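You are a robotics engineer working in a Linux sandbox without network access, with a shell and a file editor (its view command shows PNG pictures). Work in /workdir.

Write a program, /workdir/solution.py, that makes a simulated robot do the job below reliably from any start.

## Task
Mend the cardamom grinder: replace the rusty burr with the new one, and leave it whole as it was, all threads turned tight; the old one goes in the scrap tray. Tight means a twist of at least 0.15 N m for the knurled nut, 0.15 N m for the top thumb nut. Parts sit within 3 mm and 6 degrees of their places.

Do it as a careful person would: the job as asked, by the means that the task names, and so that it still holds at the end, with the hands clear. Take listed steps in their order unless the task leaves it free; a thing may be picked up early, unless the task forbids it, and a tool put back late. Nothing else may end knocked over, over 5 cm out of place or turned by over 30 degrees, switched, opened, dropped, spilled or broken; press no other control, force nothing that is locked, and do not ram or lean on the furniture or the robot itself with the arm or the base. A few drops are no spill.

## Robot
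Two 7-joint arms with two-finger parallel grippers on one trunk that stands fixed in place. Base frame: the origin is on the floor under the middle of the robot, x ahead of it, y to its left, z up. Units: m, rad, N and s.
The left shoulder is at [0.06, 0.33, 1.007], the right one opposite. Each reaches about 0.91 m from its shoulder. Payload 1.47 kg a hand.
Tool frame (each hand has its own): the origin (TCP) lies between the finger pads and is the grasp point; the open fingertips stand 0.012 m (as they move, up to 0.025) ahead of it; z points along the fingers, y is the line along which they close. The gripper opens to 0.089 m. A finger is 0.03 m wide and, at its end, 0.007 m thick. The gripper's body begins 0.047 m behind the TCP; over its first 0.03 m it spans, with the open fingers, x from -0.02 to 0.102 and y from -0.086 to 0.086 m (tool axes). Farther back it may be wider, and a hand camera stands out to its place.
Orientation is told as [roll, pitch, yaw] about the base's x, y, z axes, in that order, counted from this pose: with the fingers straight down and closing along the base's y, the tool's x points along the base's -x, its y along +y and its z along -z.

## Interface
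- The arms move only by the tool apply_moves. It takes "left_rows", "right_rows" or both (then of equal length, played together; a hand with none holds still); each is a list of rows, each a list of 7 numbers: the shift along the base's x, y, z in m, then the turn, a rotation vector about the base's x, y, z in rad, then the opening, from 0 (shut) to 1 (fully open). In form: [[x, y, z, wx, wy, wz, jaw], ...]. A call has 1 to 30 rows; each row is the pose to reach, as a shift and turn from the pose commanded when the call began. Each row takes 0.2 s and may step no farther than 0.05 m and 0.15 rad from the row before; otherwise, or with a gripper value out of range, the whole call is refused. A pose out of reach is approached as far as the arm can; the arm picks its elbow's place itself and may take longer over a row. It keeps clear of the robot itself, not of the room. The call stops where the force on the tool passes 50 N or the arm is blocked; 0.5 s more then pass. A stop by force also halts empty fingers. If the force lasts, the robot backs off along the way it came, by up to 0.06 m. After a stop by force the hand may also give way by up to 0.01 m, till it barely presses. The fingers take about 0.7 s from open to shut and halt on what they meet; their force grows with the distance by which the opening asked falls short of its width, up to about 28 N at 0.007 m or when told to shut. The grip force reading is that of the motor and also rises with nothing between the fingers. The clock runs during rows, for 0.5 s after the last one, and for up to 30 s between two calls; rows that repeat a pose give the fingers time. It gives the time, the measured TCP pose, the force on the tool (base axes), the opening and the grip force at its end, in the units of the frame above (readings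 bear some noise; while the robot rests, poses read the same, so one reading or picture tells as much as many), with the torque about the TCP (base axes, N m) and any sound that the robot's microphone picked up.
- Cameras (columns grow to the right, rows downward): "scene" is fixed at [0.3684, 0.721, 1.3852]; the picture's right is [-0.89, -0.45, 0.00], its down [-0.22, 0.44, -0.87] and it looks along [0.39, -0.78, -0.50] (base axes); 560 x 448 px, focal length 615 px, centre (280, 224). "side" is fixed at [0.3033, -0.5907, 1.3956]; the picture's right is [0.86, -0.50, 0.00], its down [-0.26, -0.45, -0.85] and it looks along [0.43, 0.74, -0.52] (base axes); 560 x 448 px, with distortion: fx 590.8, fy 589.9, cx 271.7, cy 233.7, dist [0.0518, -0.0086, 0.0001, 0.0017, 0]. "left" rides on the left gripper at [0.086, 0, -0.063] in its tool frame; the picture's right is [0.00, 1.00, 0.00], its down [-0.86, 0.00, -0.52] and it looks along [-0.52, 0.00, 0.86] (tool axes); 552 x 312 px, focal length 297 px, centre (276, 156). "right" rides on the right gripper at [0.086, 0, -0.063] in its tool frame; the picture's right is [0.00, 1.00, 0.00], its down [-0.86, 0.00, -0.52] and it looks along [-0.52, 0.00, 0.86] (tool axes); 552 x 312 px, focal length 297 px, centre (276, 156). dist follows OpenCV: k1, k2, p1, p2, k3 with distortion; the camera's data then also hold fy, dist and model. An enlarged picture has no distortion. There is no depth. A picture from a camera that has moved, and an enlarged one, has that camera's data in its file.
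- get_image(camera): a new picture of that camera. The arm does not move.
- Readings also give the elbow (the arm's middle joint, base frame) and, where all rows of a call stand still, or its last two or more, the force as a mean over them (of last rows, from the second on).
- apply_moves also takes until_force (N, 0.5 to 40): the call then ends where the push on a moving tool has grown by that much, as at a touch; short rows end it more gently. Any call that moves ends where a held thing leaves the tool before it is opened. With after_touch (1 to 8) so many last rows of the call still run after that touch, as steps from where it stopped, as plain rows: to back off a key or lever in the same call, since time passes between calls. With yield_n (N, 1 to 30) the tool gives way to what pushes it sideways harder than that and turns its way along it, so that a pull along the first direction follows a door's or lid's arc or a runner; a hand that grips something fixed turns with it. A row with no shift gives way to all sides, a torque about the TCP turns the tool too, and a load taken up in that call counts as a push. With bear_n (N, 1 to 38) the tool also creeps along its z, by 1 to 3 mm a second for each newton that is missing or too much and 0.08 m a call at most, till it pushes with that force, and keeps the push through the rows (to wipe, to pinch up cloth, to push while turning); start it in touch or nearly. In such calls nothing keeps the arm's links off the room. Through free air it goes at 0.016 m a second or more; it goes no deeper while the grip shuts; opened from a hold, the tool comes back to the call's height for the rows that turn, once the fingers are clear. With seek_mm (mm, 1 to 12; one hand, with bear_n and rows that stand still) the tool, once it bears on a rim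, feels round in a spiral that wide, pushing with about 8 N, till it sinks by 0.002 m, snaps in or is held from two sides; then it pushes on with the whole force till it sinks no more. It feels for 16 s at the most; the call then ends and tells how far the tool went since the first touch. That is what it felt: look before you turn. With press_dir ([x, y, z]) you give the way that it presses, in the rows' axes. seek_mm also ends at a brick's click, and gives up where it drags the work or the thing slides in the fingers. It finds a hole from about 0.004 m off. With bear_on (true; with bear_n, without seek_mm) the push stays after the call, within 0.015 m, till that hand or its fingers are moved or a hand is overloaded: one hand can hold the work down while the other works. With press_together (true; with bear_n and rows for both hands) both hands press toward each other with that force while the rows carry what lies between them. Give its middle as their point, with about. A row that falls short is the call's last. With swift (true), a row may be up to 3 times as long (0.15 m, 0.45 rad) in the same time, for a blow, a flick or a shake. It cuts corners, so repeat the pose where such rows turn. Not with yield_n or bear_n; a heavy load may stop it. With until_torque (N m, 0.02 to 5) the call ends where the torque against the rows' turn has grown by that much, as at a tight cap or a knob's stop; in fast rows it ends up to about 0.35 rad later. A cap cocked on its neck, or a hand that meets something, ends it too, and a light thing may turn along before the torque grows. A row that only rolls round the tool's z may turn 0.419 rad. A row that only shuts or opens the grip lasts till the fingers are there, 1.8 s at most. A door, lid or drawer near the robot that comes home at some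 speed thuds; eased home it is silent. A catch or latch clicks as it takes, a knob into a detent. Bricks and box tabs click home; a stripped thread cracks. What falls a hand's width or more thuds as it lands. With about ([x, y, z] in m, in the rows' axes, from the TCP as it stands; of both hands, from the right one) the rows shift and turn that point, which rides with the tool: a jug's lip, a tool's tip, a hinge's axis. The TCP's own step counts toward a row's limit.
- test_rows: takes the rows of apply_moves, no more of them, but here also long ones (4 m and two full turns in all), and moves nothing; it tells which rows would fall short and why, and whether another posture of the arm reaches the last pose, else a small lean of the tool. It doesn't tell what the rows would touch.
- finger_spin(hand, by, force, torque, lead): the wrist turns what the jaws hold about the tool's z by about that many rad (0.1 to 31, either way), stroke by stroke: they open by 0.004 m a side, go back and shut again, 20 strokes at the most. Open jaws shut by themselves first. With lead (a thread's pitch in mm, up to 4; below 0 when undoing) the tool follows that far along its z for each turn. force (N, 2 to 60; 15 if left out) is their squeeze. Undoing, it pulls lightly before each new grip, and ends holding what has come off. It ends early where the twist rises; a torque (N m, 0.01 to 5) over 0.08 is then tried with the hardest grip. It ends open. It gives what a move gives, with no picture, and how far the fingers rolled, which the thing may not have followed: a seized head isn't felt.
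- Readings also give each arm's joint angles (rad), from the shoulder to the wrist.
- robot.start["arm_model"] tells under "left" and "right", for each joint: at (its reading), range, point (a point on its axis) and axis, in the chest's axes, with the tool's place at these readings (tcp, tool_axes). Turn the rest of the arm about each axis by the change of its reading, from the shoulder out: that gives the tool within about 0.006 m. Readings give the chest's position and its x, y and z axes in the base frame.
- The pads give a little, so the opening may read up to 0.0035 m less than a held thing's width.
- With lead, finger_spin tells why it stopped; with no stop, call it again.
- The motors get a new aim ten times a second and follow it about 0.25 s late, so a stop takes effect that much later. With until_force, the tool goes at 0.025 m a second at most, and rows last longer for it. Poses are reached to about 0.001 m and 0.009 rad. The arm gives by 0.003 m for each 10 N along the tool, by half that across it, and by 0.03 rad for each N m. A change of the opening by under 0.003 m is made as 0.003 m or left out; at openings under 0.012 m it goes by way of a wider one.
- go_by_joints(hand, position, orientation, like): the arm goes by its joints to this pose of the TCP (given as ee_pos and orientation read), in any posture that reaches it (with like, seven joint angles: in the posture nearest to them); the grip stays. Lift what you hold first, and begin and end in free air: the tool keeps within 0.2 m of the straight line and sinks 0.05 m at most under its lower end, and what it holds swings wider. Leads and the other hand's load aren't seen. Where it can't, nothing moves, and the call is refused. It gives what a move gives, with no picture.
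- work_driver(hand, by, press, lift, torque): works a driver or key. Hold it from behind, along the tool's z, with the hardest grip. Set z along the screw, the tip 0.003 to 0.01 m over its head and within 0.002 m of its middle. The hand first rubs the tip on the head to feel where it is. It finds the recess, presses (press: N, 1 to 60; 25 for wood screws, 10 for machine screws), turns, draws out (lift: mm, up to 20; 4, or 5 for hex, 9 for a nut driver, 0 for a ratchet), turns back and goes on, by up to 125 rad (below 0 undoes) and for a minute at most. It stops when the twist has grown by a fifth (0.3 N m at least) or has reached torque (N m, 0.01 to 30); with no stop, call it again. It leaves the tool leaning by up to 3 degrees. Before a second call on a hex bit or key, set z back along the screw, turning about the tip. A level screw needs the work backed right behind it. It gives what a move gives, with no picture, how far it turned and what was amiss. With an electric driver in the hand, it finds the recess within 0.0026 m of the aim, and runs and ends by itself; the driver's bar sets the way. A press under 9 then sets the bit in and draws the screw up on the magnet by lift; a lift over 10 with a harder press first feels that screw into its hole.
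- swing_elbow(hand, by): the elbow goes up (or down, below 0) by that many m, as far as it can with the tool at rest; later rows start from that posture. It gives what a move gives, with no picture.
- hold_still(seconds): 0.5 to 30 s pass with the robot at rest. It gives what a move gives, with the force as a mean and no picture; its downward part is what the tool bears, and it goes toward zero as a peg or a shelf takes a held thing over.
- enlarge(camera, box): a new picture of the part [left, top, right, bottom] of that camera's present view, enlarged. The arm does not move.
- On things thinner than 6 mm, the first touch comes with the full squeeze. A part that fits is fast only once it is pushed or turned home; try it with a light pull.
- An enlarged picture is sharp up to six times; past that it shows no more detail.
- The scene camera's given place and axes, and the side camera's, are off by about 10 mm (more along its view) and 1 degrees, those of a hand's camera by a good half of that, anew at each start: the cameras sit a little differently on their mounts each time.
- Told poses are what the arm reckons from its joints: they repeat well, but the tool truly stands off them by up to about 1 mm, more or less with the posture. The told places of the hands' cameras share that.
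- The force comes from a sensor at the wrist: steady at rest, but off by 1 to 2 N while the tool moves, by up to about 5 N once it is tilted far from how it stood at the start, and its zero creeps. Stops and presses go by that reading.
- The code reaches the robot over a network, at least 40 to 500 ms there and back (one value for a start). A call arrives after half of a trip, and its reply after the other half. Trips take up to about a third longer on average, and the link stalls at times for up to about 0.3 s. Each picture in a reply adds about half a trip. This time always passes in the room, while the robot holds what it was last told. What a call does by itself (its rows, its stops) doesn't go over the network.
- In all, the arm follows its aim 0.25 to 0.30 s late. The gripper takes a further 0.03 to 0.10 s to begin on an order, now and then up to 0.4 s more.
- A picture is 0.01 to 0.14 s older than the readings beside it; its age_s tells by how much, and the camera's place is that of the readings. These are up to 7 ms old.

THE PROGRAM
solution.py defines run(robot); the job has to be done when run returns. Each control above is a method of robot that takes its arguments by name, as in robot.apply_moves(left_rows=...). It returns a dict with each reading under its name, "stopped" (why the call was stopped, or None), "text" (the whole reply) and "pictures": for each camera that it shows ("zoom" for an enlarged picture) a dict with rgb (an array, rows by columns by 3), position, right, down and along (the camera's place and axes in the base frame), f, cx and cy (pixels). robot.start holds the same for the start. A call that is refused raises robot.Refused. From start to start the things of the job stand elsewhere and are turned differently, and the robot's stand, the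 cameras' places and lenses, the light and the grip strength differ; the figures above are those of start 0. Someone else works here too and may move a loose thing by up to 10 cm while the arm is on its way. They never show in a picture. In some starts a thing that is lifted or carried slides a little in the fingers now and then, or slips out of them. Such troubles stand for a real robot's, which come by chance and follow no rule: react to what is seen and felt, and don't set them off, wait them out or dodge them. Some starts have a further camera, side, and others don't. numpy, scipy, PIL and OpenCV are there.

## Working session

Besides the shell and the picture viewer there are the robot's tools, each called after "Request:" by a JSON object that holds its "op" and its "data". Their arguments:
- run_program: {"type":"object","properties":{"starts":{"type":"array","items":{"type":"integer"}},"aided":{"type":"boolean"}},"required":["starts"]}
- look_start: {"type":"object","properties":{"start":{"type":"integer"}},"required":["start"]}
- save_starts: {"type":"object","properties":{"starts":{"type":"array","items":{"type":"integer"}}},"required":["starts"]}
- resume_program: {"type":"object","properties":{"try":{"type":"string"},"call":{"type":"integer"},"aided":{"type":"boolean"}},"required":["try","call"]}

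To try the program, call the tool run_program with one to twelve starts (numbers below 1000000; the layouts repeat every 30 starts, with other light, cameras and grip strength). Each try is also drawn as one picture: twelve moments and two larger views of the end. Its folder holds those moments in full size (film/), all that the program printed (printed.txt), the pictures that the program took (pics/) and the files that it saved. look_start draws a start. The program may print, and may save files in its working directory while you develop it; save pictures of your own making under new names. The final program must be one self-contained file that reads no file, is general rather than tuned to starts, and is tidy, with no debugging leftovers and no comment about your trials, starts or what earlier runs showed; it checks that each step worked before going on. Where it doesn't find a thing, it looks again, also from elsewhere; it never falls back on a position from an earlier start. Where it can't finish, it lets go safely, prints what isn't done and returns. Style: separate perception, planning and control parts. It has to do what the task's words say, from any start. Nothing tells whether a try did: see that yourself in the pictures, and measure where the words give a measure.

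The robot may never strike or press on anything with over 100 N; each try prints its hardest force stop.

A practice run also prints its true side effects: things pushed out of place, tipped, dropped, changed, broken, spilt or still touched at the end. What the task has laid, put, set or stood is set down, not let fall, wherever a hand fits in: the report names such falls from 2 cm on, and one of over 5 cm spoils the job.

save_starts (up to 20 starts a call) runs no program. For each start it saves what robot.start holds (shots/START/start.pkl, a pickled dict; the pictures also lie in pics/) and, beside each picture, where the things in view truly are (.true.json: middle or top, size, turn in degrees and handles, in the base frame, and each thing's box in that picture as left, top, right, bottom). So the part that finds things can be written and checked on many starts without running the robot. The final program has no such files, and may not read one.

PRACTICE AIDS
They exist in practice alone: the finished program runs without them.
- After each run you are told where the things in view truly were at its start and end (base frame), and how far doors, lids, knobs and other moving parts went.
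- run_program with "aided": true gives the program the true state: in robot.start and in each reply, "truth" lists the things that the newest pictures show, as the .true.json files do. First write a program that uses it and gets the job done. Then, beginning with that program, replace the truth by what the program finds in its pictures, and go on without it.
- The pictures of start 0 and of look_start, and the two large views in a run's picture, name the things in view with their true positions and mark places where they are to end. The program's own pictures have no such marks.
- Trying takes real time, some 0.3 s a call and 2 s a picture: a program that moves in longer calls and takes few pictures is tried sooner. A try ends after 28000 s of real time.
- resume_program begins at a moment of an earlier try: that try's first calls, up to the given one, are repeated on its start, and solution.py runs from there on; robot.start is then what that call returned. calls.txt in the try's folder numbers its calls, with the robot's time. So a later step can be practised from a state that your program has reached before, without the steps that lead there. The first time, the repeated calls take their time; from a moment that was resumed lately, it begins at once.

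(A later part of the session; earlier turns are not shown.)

View /workdir/m.png

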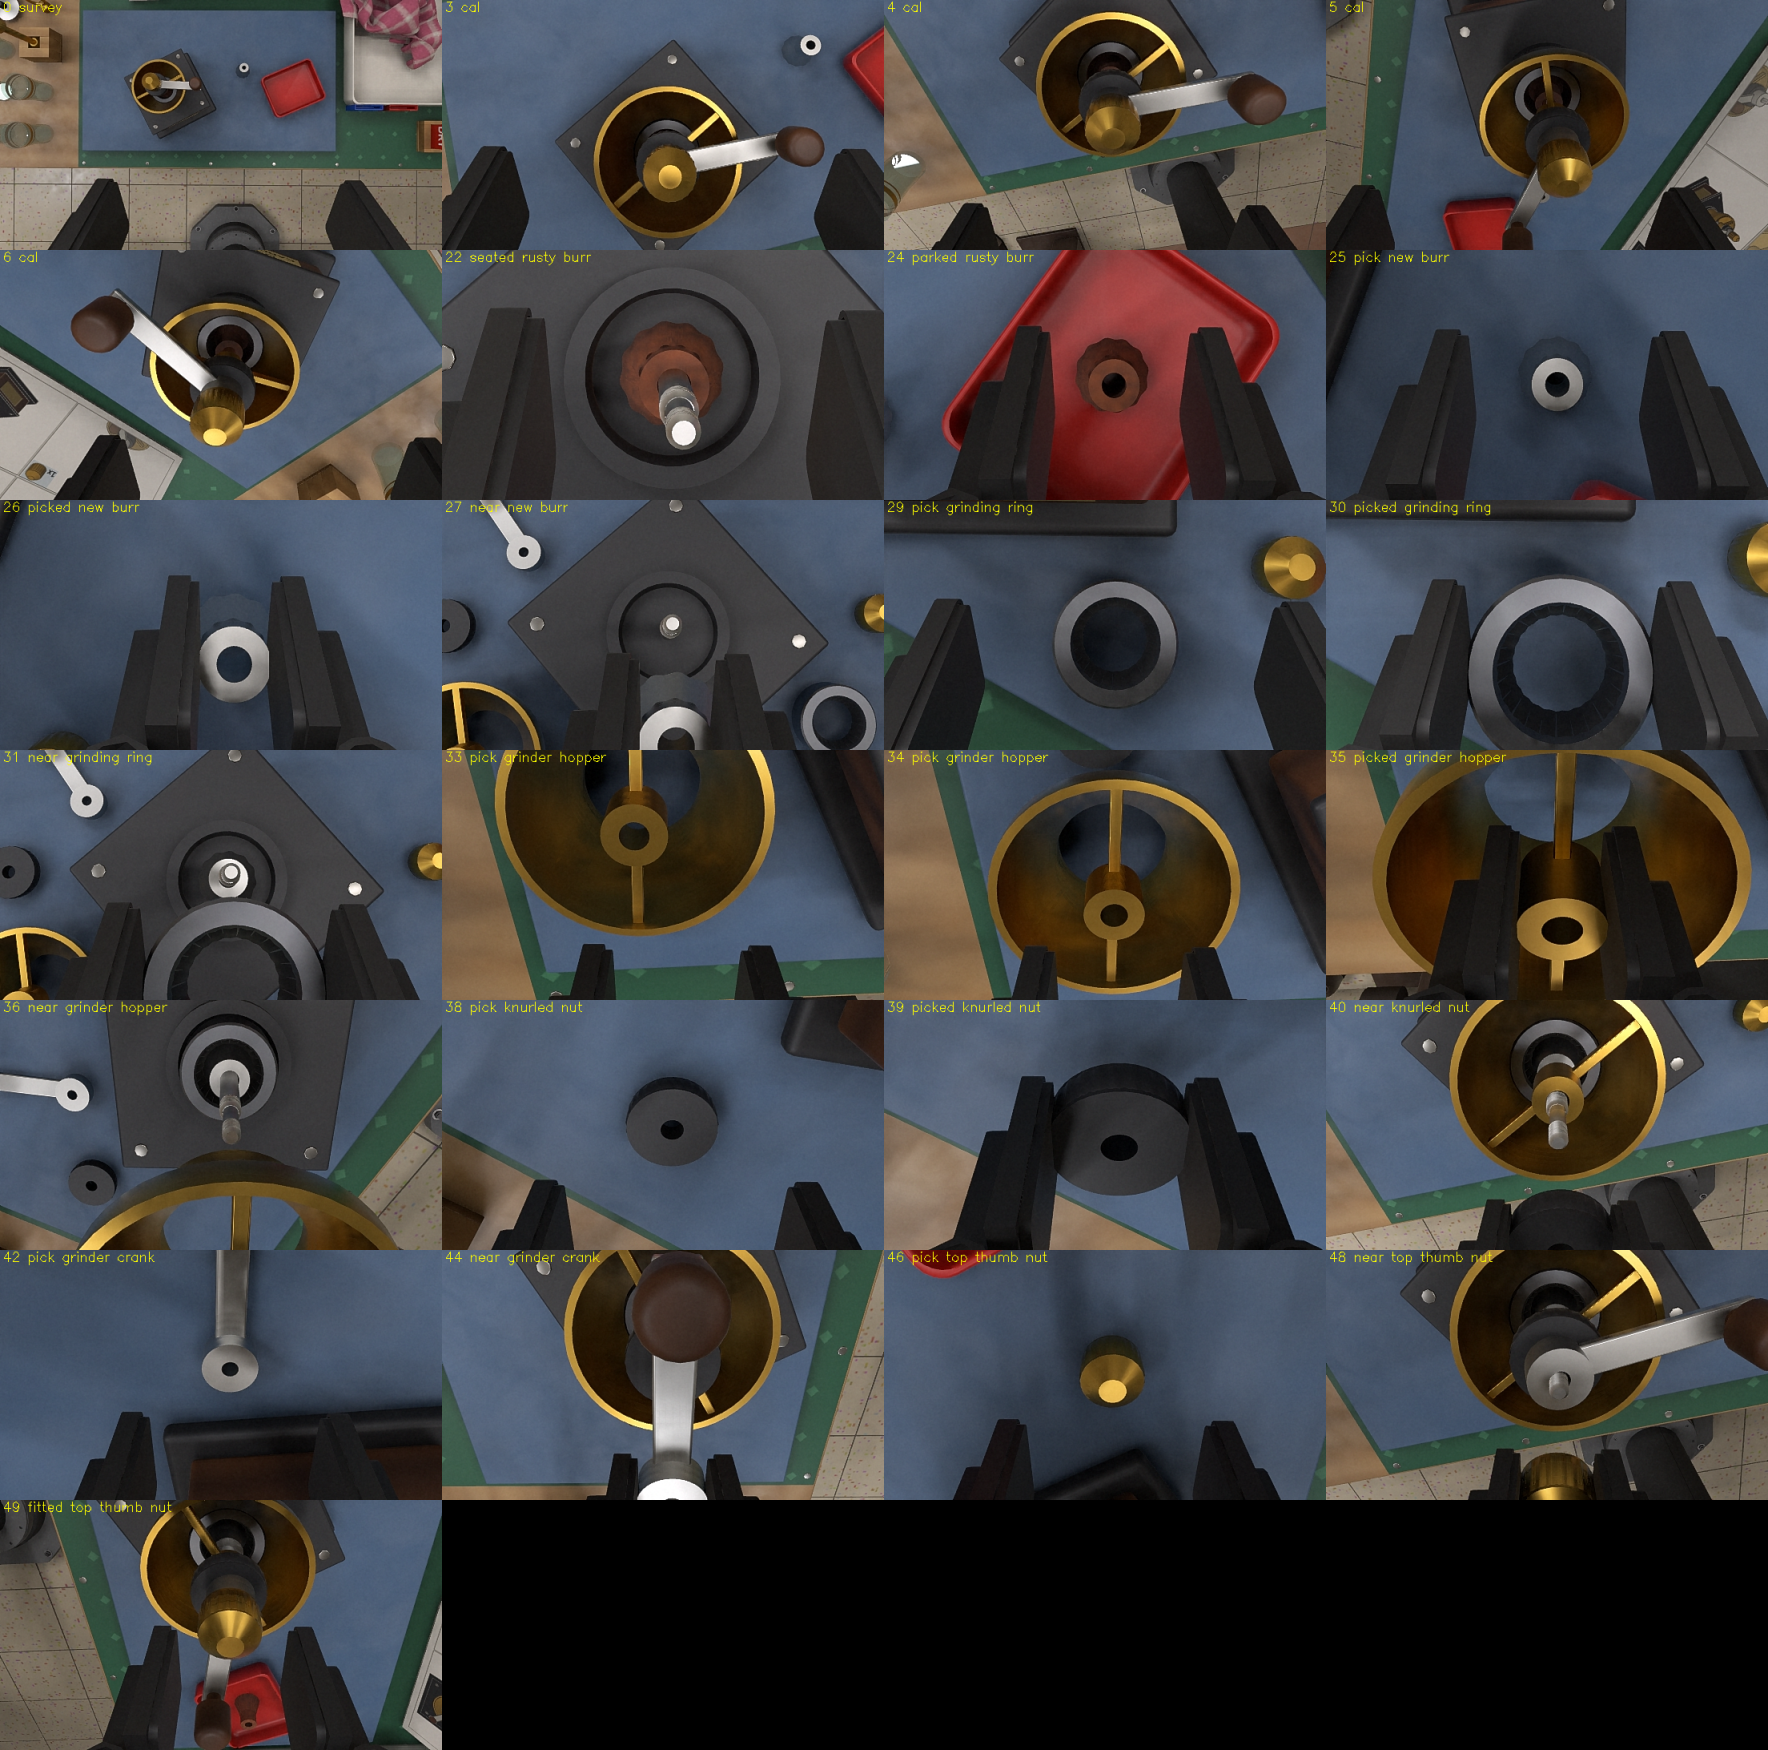

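```bash
cd /workdir && ls -la . dev runs && cat dev/aided.py
```

```text
.:
total 8340
drwxr-xr-x  9 agent agent    4096 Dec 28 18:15 .
drwxr-xr-x 22 root  root     4096 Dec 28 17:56 ..
drwx------  3 agent agent    4096 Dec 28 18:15 .config
drwxr-xr-x  2 agent agent    4096 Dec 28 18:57 dev
-rw-r--r--  1 agent agent 3624226 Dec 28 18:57 m.png
-rw-r--r--  1 agent agent 4840351 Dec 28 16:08 m_scene.png
-rw-r--r--  1 agent agent     706 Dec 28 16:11 mont.py
drwxr-xr-x  2 agent agent    4096 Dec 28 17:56 pics
drwxr-xr-x 15 agent agent    4096 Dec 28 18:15 runs
drwxr-xr-x 32 agent agent    4096 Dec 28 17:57 shots
-rw-r--r--  1 agent agent   16763 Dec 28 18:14 solution.py
drwxr-xr-x  2 agent agent    4096 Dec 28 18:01 src
drwxr-xr-x  3 agent agent    4096 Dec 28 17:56 start0
-rw-r--r--  1 agent agent     701 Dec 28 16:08 summ.py
-rw-r--r--  1 agent agent    2850 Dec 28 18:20 top.txt

dev:
total 68
drwxr-xr-x 2 agent agent  4096 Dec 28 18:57 .
drwxr-xr-x 9 agent agent  4096 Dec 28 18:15 ..
-rw-r--r-- 1 agent agent 16763 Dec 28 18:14 aided.py
-rw-r--r-- 1 agent agent  1189 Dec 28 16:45 e1.py
-rw-r--r-- 1 agent agent   772 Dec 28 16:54 e2.py
-rw-r--r-- 1 agent agent   365 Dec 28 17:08 e3.py
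-rw-r--r-- 1 agent agent   794 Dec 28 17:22 e4.py
-rw-r--r-- 1 agent agent  2139 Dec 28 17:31 e5.py
-rw-r--r-- 1 agent agent   941 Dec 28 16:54 kin.py
-rw-r--r-- 1 agent agent  3204 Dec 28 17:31 lib0.py
-rw-r--r-- 1 agent agent  1628 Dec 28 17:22 lib1.py
-rw-r--r-- 1 agent agent   188 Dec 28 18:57 recs.py
-rw-r--r-- 1 agent agent   563 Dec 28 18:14 t_plan.py

runs:
total 60
drwxr-xr-x 15 agent agent 4096 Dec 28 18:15 .
drwxr-xr-x  9 agent agent 4096 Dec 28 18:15 ..
drwxr-xr-x  2 agent agent 4096 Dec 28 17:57 003_start0
drwxr-xr-x  2 agent agent 4096 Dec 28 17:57 004_start23
drwxr-xr-x  2 agent agent 4096 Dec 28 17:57 005_start23
drwxr-xr-x  2 agent agent 4096 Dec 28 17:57 006_start23
drwxr-xr-x  2 agent agent 4096 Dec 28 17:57 007_start0
drwxr-xr-x  2 agent agent 4096 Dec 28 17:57 007_start23
drwxr-xr-x  2 agent agent 4096 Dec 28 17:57 008_start23
drwxr-xr-x  4 agent agent 4096 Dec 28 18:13 009_start1
drwxr-xr-x  4 agent agent 4096 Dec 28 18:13 009_start23
drwxr-xr-x  4 agent agent 4096 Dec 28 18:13 009_start5
drwxr-xr-x  4 agent agent 4096 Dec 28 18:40 010_start0
drwxr-xr-x  4 agent agent 4096 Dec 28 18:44 010_start12
drwxr-xr-x  4 agent agent 4096 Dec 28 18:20 010_start23
import numpy as np, cv2, pickle, time, sys
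from collections import namedtuple
from scipy.spatial.transform import Rotation as Rot
Pose=namedtuple('Pose','p heading lean')
SH=np.array([0.06,0.33,1.007]); UP=np.array([0,0,1.]); DOWN=np.diag([-1.,1,-1]); Z0=0.737
def wrap(a): return (a+np.pi)%(2*np.pi)-np.pi
def axes(h,l):
    ch,sh,cl,sl=np.cos(h),np.sin(h),np.cos(l),np.sin(l)
    return np.array([[cl*ch,sh,sl*ch],[cl*sh,-ch,sl*sh],[sl,0,-cl]])
def tip(w): return np.sqrt(.055**2-(.035465-(.089-w)/2)**2)-.030
def azim(p): return np.arctan2(p[1]-SH[1],p[0]-SH[0])
def stretch(pose):
    z=axes(pose.heading,pose.lean)[:,2]; d=pose.p-0.247*z-SH; a=d@z
    return np.hypot(a,np.sqrt(d@d-a*a)-0.076)
def box(x,y,z,s=0.012):
    g=np.meshgrid(*[np.linspace(a,b,int(np.ceil((b-a)/s))+1) for a,b in(x,y,z)]); return np.stack(g,-1).reshape(-1,3)
def hand_points(w):
    t=tip(w); h=w/2; f=[]
    for s in(1,-1):
        f+=[box((-.015,.015),(h,h+.008),(t-.02,t))*[1,s,1],box((-.015,.015),(h,h+.022),(t-.045,t-.02))*[1,s,1],box((-.018,.018),(h,max(h+.04,.06)),(-.05,t-.045))*[1,s,1]]
    return np.vstack(f+[box((-.02,.02),(-.065,.065),(-.077,-.046)),box((-.04,.04),(-.06,.06),(-.15,-.077),.02),box((-.045,.045),(-.045,.045),(-.27,-.15),.03),box((.066,.106),(-.025,.025),(-.08,-.045))])
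def sdf(xy,o):
    c,yaw,hx,hy,r,top=o; d=xy-np.array(c[:2]); u=np.abs(d@[np.cos(yaw),np.sin(yaw)])-hx; v=np.abs(d@[-np.sin(yaw),np.cos(yaw)])-hy
    return np.hypot(np.maximum(u,0),np.maximum(v,0))+np.minimum(np.maximum(u,v),0)-r
def clearance(pose,pts,obs,mat):
    P=pts@axes(pose.heading,pose.lean).T+pose.p; c=1
    for o in obs: c=min(c,np.maximum(sdf(P[:,:2],o),P[:,2]-o[5]).min())
    low=P[(P[:,2]<Z0+0.19)&(P[:,0]>mat[0][0]-0.1)]
    if len(low): c=min(c,(0.05-sdf(low[:,:2],mat)).min())
    return c
PART={ # radius,height,width,grip z,lean,seat,pitch
 'top thumb nut':(.012,.021,.024,.0015,0,.156,.001),'grinder crank':(.011,.030,.022,.0015,0,.144,0),'knurled nut':(.017,.010,.034,.0012,0,.134,.00125),
 'grinder hopper':(.043,.058,.020,.040,0,.076,0),'grinding ring':(.023,.022,.046,.0115,.66,.068,0),'rusty burr':(.0145,.031,.018,.0215,.66,.068,0),'new burr':(.0145,.031,.018,.0215,.66,.068,0)}
class Lost(Exception): pass
class Job:
    def __init__(s,robot):
        s.robot=robot; s.r=robot.start; s.T={}; s.upd(); s.jaw=1.; s.rec=[]; s.held=None; s.parked={}
    def upd(s):
        for t in s.r.get('truth',[]): s.T[t['name']]=t
    p=property(lambda s:np.array(s.r['left_ee_pos'])); F=property(lambda s:np.array(s.r['left_force'])); M=property(lambda s:np.array(s.r['left_moment']))
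    w=property(lambda s:s.r['left_grip_width']); q=property(lambda s:s.r['left_joint angles'])
    R=property(lambda s:Rot.from_euler('xyz',s.r['left_orientation']).as_matrix()@DOWN)
    def foot(s,n):
        t=s.T[n]; c=np.array(t['centre'],float); y=np.radians(t['yaw'])
        if n=='grinder crank': c[:2]-=0.0305*np.array([np.cos(y),np.sin(y)])
        c[2]-=PART[n][1]/2; return c
    def log(s,tag,n=None):
        n=n or s.held; x=''
        if n: t=s.T[n]; x=f"{n} {t['centre']} y{t['yaw']} t{t['tilt']} rel {np.round((np.array(t['centre'])-s.p)@s.R*1000,1)}"
        b=s.T['cardamom grinder body']
        ex=[l[:70] for l in s.r['text'].split('\n') if not l.startswith(('left','right_','time','chest'))]
        print(f"{tag:8s} t={s.r['time']} p={s.p} e={np.round((s.p-s.c.p)*1000,1)} q7={s.q[6]} F={s.F} Mz={s.M[2]} w={s.w} {x} B{b['centre'][:2]}{b['yaw']} {ex or ''}")
    def rows(s,poses,jaws=None,**k):
        R0=axes(*s.c[1:]); out=[]; prev=np.zeros(3)
        for i,q in enumerate(poses):
            if abs(q.lean)+abs(s.c.lean)<1e-9: w=UP*(q.heading-s.c.heading)
            else: w=Rot.from_matrix(axes(*q[1:])@R0.T).as_rotvec()
            s.jaw=s.jaw if jaws is None else jaws[i]
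            out.append([float(x) for x in(*(q.p-s.c.p),*w,s.jaw)])
        s.r=s.robot.apply_moves(left_rows=out,**k); s.upd()
        if s.r['stopped']:
            R=s.R; h=np.arctan2(R[0,1],-R[1,1]); path=[s.c]+list(poses)
            V=np.array([[*q.p,q.heading,q.lean] for q in path]); u=np.linspace(0,len(V)-1,100*len(V)); V=np.stack([np.interp(u,range(len(V)),v) for v in V.T],1)
            i=np.argmin(np.linalg.norm(V[:,:3]-s.p,axis=1)**2+(0.1*wrap(V[:,3]-h))**2); s.c=Pose(V[i,:3],V[i,3],V[i,4])
        else: s.c=poses[-1]
        if s.held and s.jaw==0 and s.w<PART[s.held][2]-0.005: s.log('LOST'); raise Lost()
        return s.r['stopped']
    def move(s,*way,step=0.04,jaw=None,**k):
        if jaw is not None: s.jaw=min(1,jaw/0.089)
        a=s.c; P=[]
        for b in way:
            n=int(max(1,np.ceil(np.linalg.norm(b.p-a.p)/step),np.ceil(np.hypot(b.heading-a.heading,b.lean-a.lean)/(0.14))))
            P+=[Pose(a.p+(b.p-a.p)*i/n,a.heading+(b.heading-a.heading)*i/n,a.lean+(b.lean-a.lean)*i/n) for i in range(1,n+1)]; a=b
        for i in range(0,len(P),20):
            if s.rows(P[i:i+20],**k): return True
        return False
    def roll(s,d,dz=0,rate=0.41):
        n=int(np.ceil(abs(d)/rate)); return [Pose(s.c.p+UP*dz*i/n,s.c.heading+d*i/n,0.) for i in range(1,n+1)]
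    def grip(s,w): s.rows([s.c],[min(1,w/0.089)])
    def at(s,z,pose=None):
        q=pose or s.c; return q._replace(p=np.array([q.p[0],q.p[1],z]))
    def travel(s,q,zsafe,jaw=None):
        top=lambda x:s.at(max(zsafe,x.p[2]),x)
        def inreach(x):
            while stretch(x)>0.6475: x=x._replace(p=x.p-0.003*np.array([np.cos(azim(x.p)),np.sin(azim(x.p)),0]))
            return x
        a,b=inreach(top(s.c)),inreach(top(q))
        if s.move(a,b,q,jaw=jaw): s.log('STOPPED')
    def shot(s,tag,P=None,half=0.03,box=None):
        if P is not None:
            R=s.R; d=(np.array(P)-s.p)@R-[0.086,0,-0.063]; z=d@[-.5163,0,.8564]; u=np.array([276+296.7*d[1]/z,156+296.7*(d@[-.8564,0,-.5163])/z])
            h=min(156,max(26,half*296.7/z)); w=h*552/312; u=np.clip(u,[w,h],[552-w,312-h]); box=[int(u[0]-w),int(u[1]-h),int(u[0]+w),int(u[1]+h)]
        r=s.robot.enlarge(camera='left',box=box) if box else s.robot.get_image(camera='left')
        for t in r['truth']: s.T[t['name']]=t
        pic=dict(list(r['pictures'].values())[0]); pic['rgb']=cv2.imencode('.png',pic['rgb'])[1]
        s.rec.append(dict(tag=tag,pic=pic,p=s.p,R=s.R,cmd=tuple(s.c),w=s.w,T=dict(s.T),held=s.held,q=s.q))
    def obstacles(s,skip=None):
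        b=s.T['cardamom grinder body']; c=b['centre']; y=np.radians(b['yaw']); t=s.T['scrap']
        o=[(c,y,.068,.068,0,Z0+.012),(c,y,.061,.061,0,Z0+.068),(c,0,0,0,.008,Z0+.166),(t['top'],np.radians(t['yaw']),.045,.055,0,Z0+.022)]
        for n in PART:
            if n==skip: continue
            t=s.T[n]; o.append((t['centre'],np.radians(t['yaw']),.0305*(n=='grinder crank'),0,PART[n][0],t['foot_top_z'][1]))
        return o
    def mat(s):
        t=s.T['blue work board']; return (t['centre'],np.radians(t['yaw']),.27,.15,0,Z0)
    def grasp_pose(s,n,foot,h,lean):
        return Pose(foot+UP*PART[n][3]-axes(h,lean)@[-0.013*min(1,lean/0.5),0,tip(PART[n][2])],h,lean)
    def headings(s,n,p):
        a=azim(p)
        if n in('grinder crank','grinder hopper'):
            y=np.radians(s.T[n]['yaw'])
            if n=='grinder crank': return [a+wrap(y-a)]
            return sorted([a+wrap(y+k*np.pi-a) for k in(0,1)],key=lambda h:abs(h-a))[:1]
        return [a+d for d in(0,.3,-.3,.6,-.6,.9,-.9,1.2,-1.2,1.57,-1.57)]
    def best(s,n,foot,lean,obs,hs=None):
        pts=hand_points(PART[n][2]+0.016); c=[]
        for h in hs or s.headings(n,foot):
            q=s.grasp_pose(n,foot,h,lean)
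            if stretch(s.at(q.p[2]+0.04,q))<0.64: c.append((min(0.02,clearance(q,pts,obs,s.mat()))-0.002*abs(h-azim(foot)),q))
        return max(c,key=lambda x:x[0]) if c else (-1,None)
    def plan_spots(s):
        m=s.mat(); g=s.axis(); base=s.obstacles(); G0=box((.5,.8),(-.2,.5),(Z0,Z0),.012); nb=s.foot('new burr')
        v,q=s.best('new burr',nb,.66,s.obstacles('new burr')); keep=hand_points(.04)@axes(*q[1:]).T+q.p
        for gap in(0.03,0.022,0.015,0.01):
            obs=list(base); out={}; poses=[]
            for n in('grinder hopper','grinder crank','grinding ring','knurled nut','top thumb nut'):
                r=PART[n][0]; lean=s.lean(n); pts=hand_points(PART[n][2]+0.016); ok=sdf(G0[:,:2],m)<-r-gap
                for o in obs: ok&=sdf(G0[:,:2],o)>r+gap
                G=G0[ok]; G=G[np.argsort(np.linalg.norm(G-g-[0,0.05,0],axis=1))]
                for p in G:
                    for d in(0,.5,-.5,1,-1,1.57,-1.57):
                        h=azim(p)+d; q=s.grasp_pose(n,p,h,lean); u=np.array([np.cos(h),np.sin(h),0]); L=.0305*(n=='grinder crank'); me=(p+L*u,h,L,0,r,Z0+PART[n][1])
                        if stretch(s.at(q.p[2]+0.05,q))>0.642: continue
                        if L and(sdf((p+2*L*u)[None,:2],m)[0]>-r-gap or min(sdf(np.array([p+L*u,p+2*L*u])[:,:2],o).min() for o in obs)<r+gap): continue
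                        if any(np.maximum(sdf(P[:,:2],me),P[:,2]-me[5]).min()<0.01 for P in poses+[keep]): continue
                        if clearance(q,pts,obs,m)>0.01: break
                    else: continue
                    out[n]=q; obs.append(me); poses.append(pts@axes(*q[1:]).T+q.p); break
                else: break
            else: print('gap',gap,'burr clearance',v); return out
    def lean(s,n): return 0.2*(stretch(Pose(s.axis()+UP*0.243,0,0))>0.644) if n=='grinder hopper' else PART[n][4]
    def axis(s): return np.array([*s.T['cardamom grinder body']['centre'][:2],Z0])
    def zsafe(s,n=None,lean=0):
        if n is None: return Z0+0.21
        return s.grasp_pose(n,np.array([0,0,Z0+0.175]),0,lean).p[2]
    def shaft_pose(s,n,h=None):
        g=s.axis()+UP*PART[n][5]; hs=s.headings(n,g)
        if n=='grinder hopper':
            a=azim(g); hs=[a+wrap(s.yaw0[n]+k*np.pi-a) for k in(0,1)]; hs.sort(key=lambda h:abs(h-a))
        if n=='grinder crank': hs=[s.crank_h]
        return s.grasp_pose(n,g,hs[0],s.lean(n))
    def centre(s):
        for i in range(3):
            f=s.F[:2]-s.F0[:2]
            if np.linalg.norm(f)<1.5: break
            s.rows([s.c._replace(p=s.c.p+np.append(f,0)*0.00015)]); s.log('centre')
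    def unscrew(s,n):
        o=(PART[n][2]+0.009)/0.089; pitch=PART[n][6]
        for i in range(12):
            P=s.roll(-2.85-s.q[6],-0.001*(i>0)); s.rows([s.c]+P+P[-1:],[o]*(len(P)+1)+[0])
            if i==0: s.log('grip',n); s.centre()
            s.rows(s.roll(5.7,0.001+pitch*5.7/6.283)); s.log('undo',n)
            if i>=5 and s.F[2]-s.F0[2]>-1.5:
                s.rows([s.at(s.c.p[2]+0.0015)]); s.log('pull',n)
                if s.F[2]-s.F0[2]>-2: return
                s.rows([s.at(s.c.p[2]-0.0015)])
    def take_off(s,n):
        if n=='grinder crank': s.crank_h=s.headings(n,s.axis())[0]
        q=s.shaft_pose(n); s.travel(s.at(Z0+0.203,q),s.zsafe(),jaw=PART[n][2]+(0.012 if n=='grinder hopper' else 0.02))
        s.shot('seated '+n,s.foot(n)+UP*PART[n][1]*.6,0.05 if n=='grinder hopper' else 0.035); s.F0=s.F
        s.move(s.at(q.p[2]+0.012,q))
        s.move(q,until_force=4); s.log('at',n)
        if PART[n][6]: s.unscrew(n)
        else: s.grip(0); s.log('grip',n); s.centre()
        s.held=n
        z=s.zsafe(n,q.lean); up=s.at(z)
        if stretch(up)>0.6475:
            print('out of reach',stretch(up)); z-=0.006
            if n=='grinder hopper': 
                s.move(s.at(z-0.035),step=0.01); up=s.at(z)._replace(lean=0.1); up=up._replace(p=up.p-0.01*np.array([np.cos(azim(up.p)),np.sin(azim(up.p)),0]),lean=0)
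        s.move(up,step=0.012); s.log('lifted'); s.shot('held '+n,s.p+s.R@[0,0,.012],0.03)
    def set_down(s,n,q):
        s.travel(s.at(q.p[2]+0.008,q),s.c.p[2]); s.log('above')
        s.move(s.at(q.p[2]-0.004,q),until_force=2); s.log('down'); s.held=None
        s.grip(PART[n][2]+0.014); s.move(s.at(s.c.p[2]+0.05)); s.log('parked',n); s.shot('parked '+n,s.foot(n)+UP*PART[n][1]*.5,0.05)
    def pick(s,n):
        for i in range(3):
            if s.T[n]['tilt']>10: raise Lost()
            f=s.foot(n); f[2]=Z0 if f[2]<Z0+0.003 else f[2]
            v,q=s.best(n,f,s.lean(n),s.obstacles(n)); print('pick clearance',n,v,q and q[1:])
            s.travel(s.at(q.p[2]+0.05,q),s.zsafe(),jaw=PART[n][2]+(0.012 if n=='grinder hopper' else 0.024)); s.shot('pick '+n,f+UP*PART[n][1]*.5,0.05)
            if np.linalg.norm(s.foot(n)-f)<0.003: break
            print('MOVED',n,f,s.foot(n))
        s.move(s.at(q.p[2]+0.012,q)); s.move(q,until_force=4); s.grip(0); s.held=n; s.log('picked')
        s.move(s.at(s.c.p[2]+0.02)); s.log('up'); s.shot('picked '+n,s.p+s.R@[0,0,.012],0.03)
    def put_on(s,n):
        q=s.shaft_pose(n); z=s.zsafe(n,q.lean)-0.004
        back=s.at(z,q); back=back._replace(p=back.p-0.03*np.array([np.cos(q.heading),np.sin(q.heading),0]))
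        s.travel(back,z+0.004); s.log('near'); s.shot('near '+n,s.axis()+UP*0.15,0.045)
        s.move(s.at(z,q)); s.log('over'); s.F0=s.F
        end=q.p[2]+{'top thumb nut':.0065,'knurled nut':.0075}.get(n,0)
        for i in range(8):
            s.move(s.at(end-0.004),until_force=4); s.log('push')
            if s.p[2]<end+0.002: break
            a=i*2.1; s.move(s.at(s.c.p[2]+0.003)); s.move(s.at(s.c.p[2],q._replace(p=q.p+0.001*np.array([np.cos(a),np.sin(a),0]))))
        s.centre()
        if PART[n][6]: s.screw(n)
        s.held=None; s.grip(PART[n][2]+0.012); s.move(s.at(Z0+0.205)); s.log('fitted',n); s.shot('fitted '+n,s.foot(n)+UP*PART[n][1]*.6,0.05)
    def screw(s,n):
        o=(PART[n][2]+0.009)/0.089; pitch=PART[n][6]; d=-2.85-s.q[6]
        s.rows([s.at(s.c.p[2]-0.0007)]); s.log('press')
        for i in range(12):
            rate=0.41 if i<5 else s.rate
            P=s.roll(d,pitch*d/6.283,rate); st=None
            for j in range(0,len(P),30):
                st=s.rows(P[j:j+30],until_torque=0.08)
                if st: break
            s.log('screw')
            if st:
                for j in range(12):
                    if abs(s.M[2])>0.27: break
                    s.rows(s.roll(-0.03)); s.log('tight')
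                return
            s.held=None; P=s.roll(2.85-s.q[6]); s.rows([s.c]+P+P[-1:],[o]*(len(P)+1)+[0]); s.held=n; d=-5.7
    def go(s):
        rb=s.robot; p=np.array(s.r['right_ee_pos']); d=Rot.from_rotvec([0,0,-0.9]).apply(p-[0.06,-0.33,0])+[0.06,-0.33,0]-p
        rb.apply_moves(right_rows=[[*map(float,d*i/10),0,0,-0.09*i,1] for i in range(1,11)])
        q=Pose(np.array([0.59,0.07,1.15]),0.,0.542)
        s.r=rb.go_by_joints(hand='left',position=list(map(float,q.p)),orientation=list(map(float,Rot.from_matrix(axes(*q[1:])@DOWN).as_euler('xyz'))),like=[0.2,0.1,0.25,1.5,-0.1,0.9,0.45]); s.c=q; s.upd(); s.log('survey'); print(s.q)
        s.shot('survey'); s.shot('surveyL',box=[30,40,330,210]); s.shot('surveyR',box=[222,40,522,210])
        s.yaw0={n:np.radians(s.T[n]['yaw']) for n in PART}; g=s.axis(); a=azim(g); s.rate=[0.41,0.2,0.1][int(abs(s.T['new burr']['yaw']))%3]; print('rate',s.rate)
        s.move(Pose(g+UP*0.235,a,0.66)); s.shot('cal',g+UP*.125,0.075)
        s.move(Pose(g+UP*0.215-0.025*np.array([np.cos(a),np.sin(a),0]),a,0.)); s.shot('cal',g+UP*.125,0.075)
        for d in(2.1,-4.2): s.rows(s.roll(d)); s.shot('cal',g+UP*.125,0.075)
        s.rows(s.roll(2.1))
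        names=list(PART); spots=s.plan_spots()
        for n in names[:6]:
            try:
                s.take_off(n)
                if n=='rusty burr':
                    t=np.array(s.T['scrap']['top']); obs=s.obstacles(n); del obs[3]
                    u=np.array([np.cos(azim(t)),np.sin(azim(t)),0])
                    for k in(0,0.01,0.02):
                        v,q=s.best(n,t-k*u,s.c.lean,obs)
                        if q is not None: break
                    print('tray',v,k)
                else: q=spots[n]
                s.set_down(n,q)
            except Lost: s.lost(n)
        for n in ['new burr']+names[4::-1]:
            for k in range(3):
                try: s.pick(n); s.put_on(n); break
                except Lost: s.lost(n)
        s.move(s.at(1.0)._replace(p=np.array([0.58,0.2,1.0])),jaw=0.089)
    def lost(s,n):
        s.held=None; s.move(s.at(max(s.c.p[2],0.94)),jaw=0.089); s.r=s.robot.hold_still(seconds=1); s.shot('lost '+n)
        s.travel(Pose(np.array([0.59,s.c.p[1],1.15]),0.,0.542),1.0); s.shot('search '+n); s.log('fell',n); print('FELL',s.T[n])
        t=s.T[n]
        if t['tilt']>10 or t['foot_top_z'][0]>Z0+0.006: raise SystemExit
def run(robot):
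    out=sys.stdout; sys.stdout=open('log.txt','w',buffering=1); np.set_printoptions(suppress=True); j=Job(robot); t0=time.time()
    try: j.go()
    except SystemExit: pass
    except Exception:
        import traceback; traceback.print_exc(file=sys.stdout); traceback.print_exc(file=out,limit=-2)
    pickle.dump(j.rec,open('rec.pkl','wb')); print('real',time.time()-t0); sys.stdout=out
```

```bash
cd /workdir && cat dev/recs.py mont.py summ.py dev/t_plan.py; nproc; free -g; python3 -c "import numpy, scipy, cv2; print(numpy.__version__, scipy.__version__, cv2.__version__)"
```

```text
import pickle,cv2,numpy as np,glob
def load(run):
    R=pickle.load(open(f'/workdir/runs/{run}/rec.pkl','rb'))
    for r in R: r['pic']['rgb']=cv2.imdecode(r['pic']['rgb'],1)
    return R
import sys,cv2,numpy as np
def mont(files,out,cols=3,h=448):
    ims=[cv2.imread(f) if isinstance(f,str) else f for f in files]
    ims=[cv2.resize(i,(int(i.shape[1]*h/i.shape[0]),h),interpolation=cv2.INTER_CUBIC if h>i.shape[0] else cv2.INTER_AREA) for i in ims]
    w=max(i.shape[1] for i in ims)
    rows=(len(ims)+cols-1)//cols
    M=np.zeros((rows*h,cols*w,3),np.uint8)
    for k,i in enumerate(ims):
        i=i.copy()
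        if isinstance(files[k],str): cv2.putText(i,files[k].split('/')[-1],(3,12),0,.4,(0,255,255))
        M[k//cols*h:k//cols*h+h,k%cols*w:k%cols*w+i.shape[1]]=i
    cv2.imwrite(out,M)
if __name__=='__main__':
    mont(sys.argv[4:],sys.argv[1],int(sys.argv[2]),int(sys.argv[3]))
import json,glob,pickle,numpy as np,cv2
def truth(s):
    T={}
    for f in glob.glob(f'shots/{s}/pics/*.true.json'):
        for t in json.load(open(f))['things']: T[t['name']]=t
    return T
if __name__=='__main__':
  ims=[];iml=[]
  for s in range(30):
    T=truth(s)
    st=pickle.load(open(f'shots/{s}/start.pkl','rb'))
    b=T['cardamom grinder body']
    if s>=20: print(s,b['centre'],b['yaw'],T['grinder crank']['yaw'],T['new burr']['centre'],T['scrap']['top'],st['left_ee_pos'],st['right_ee_pos'])
    ims.append(cv2.resize(st['pictures']['scene']['rgb'],(336,269),interpolation=cv2.INTER_AREA))
  cv2.imwrite('m_scene.png',np.vstack([np.hstack(ims[i*6:i*6+6]) for i in range(5)])[:,:,::-1])
import sys,time; sys.path[:0]=['/workdir','/workdir/dev']
from aided import *; from summ import truth
import json,glob
class R: pass
for i,m in {0:([0.705,0.061,0.731],-92),1:([0.702,0.053,0.731],-90),5:([0.664,0.018,0.731],-93),23:([0.659,0.101,0.731],-88)}.items():
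    T=truth(i); T['blue work board']=dict(name='blue work board',centre=m[0],yaw=m[1]); r=R(); r.start=dict(truth=list(T.values())); j=Job(r); t=time.time()
    o=j.plan_spots(); print(i,time.time()-t,o and {k[-6:]:(np.round(v.p[:2],2).tolist(),round(float(v.heading),1)) for k,v in o.items()})
2
               total        used        free      shared  buff/cache   available
Mem:               3           0           3           0           0           3
Swap:              0           0           0
2.3.5 1.16.1 4.12.0
```

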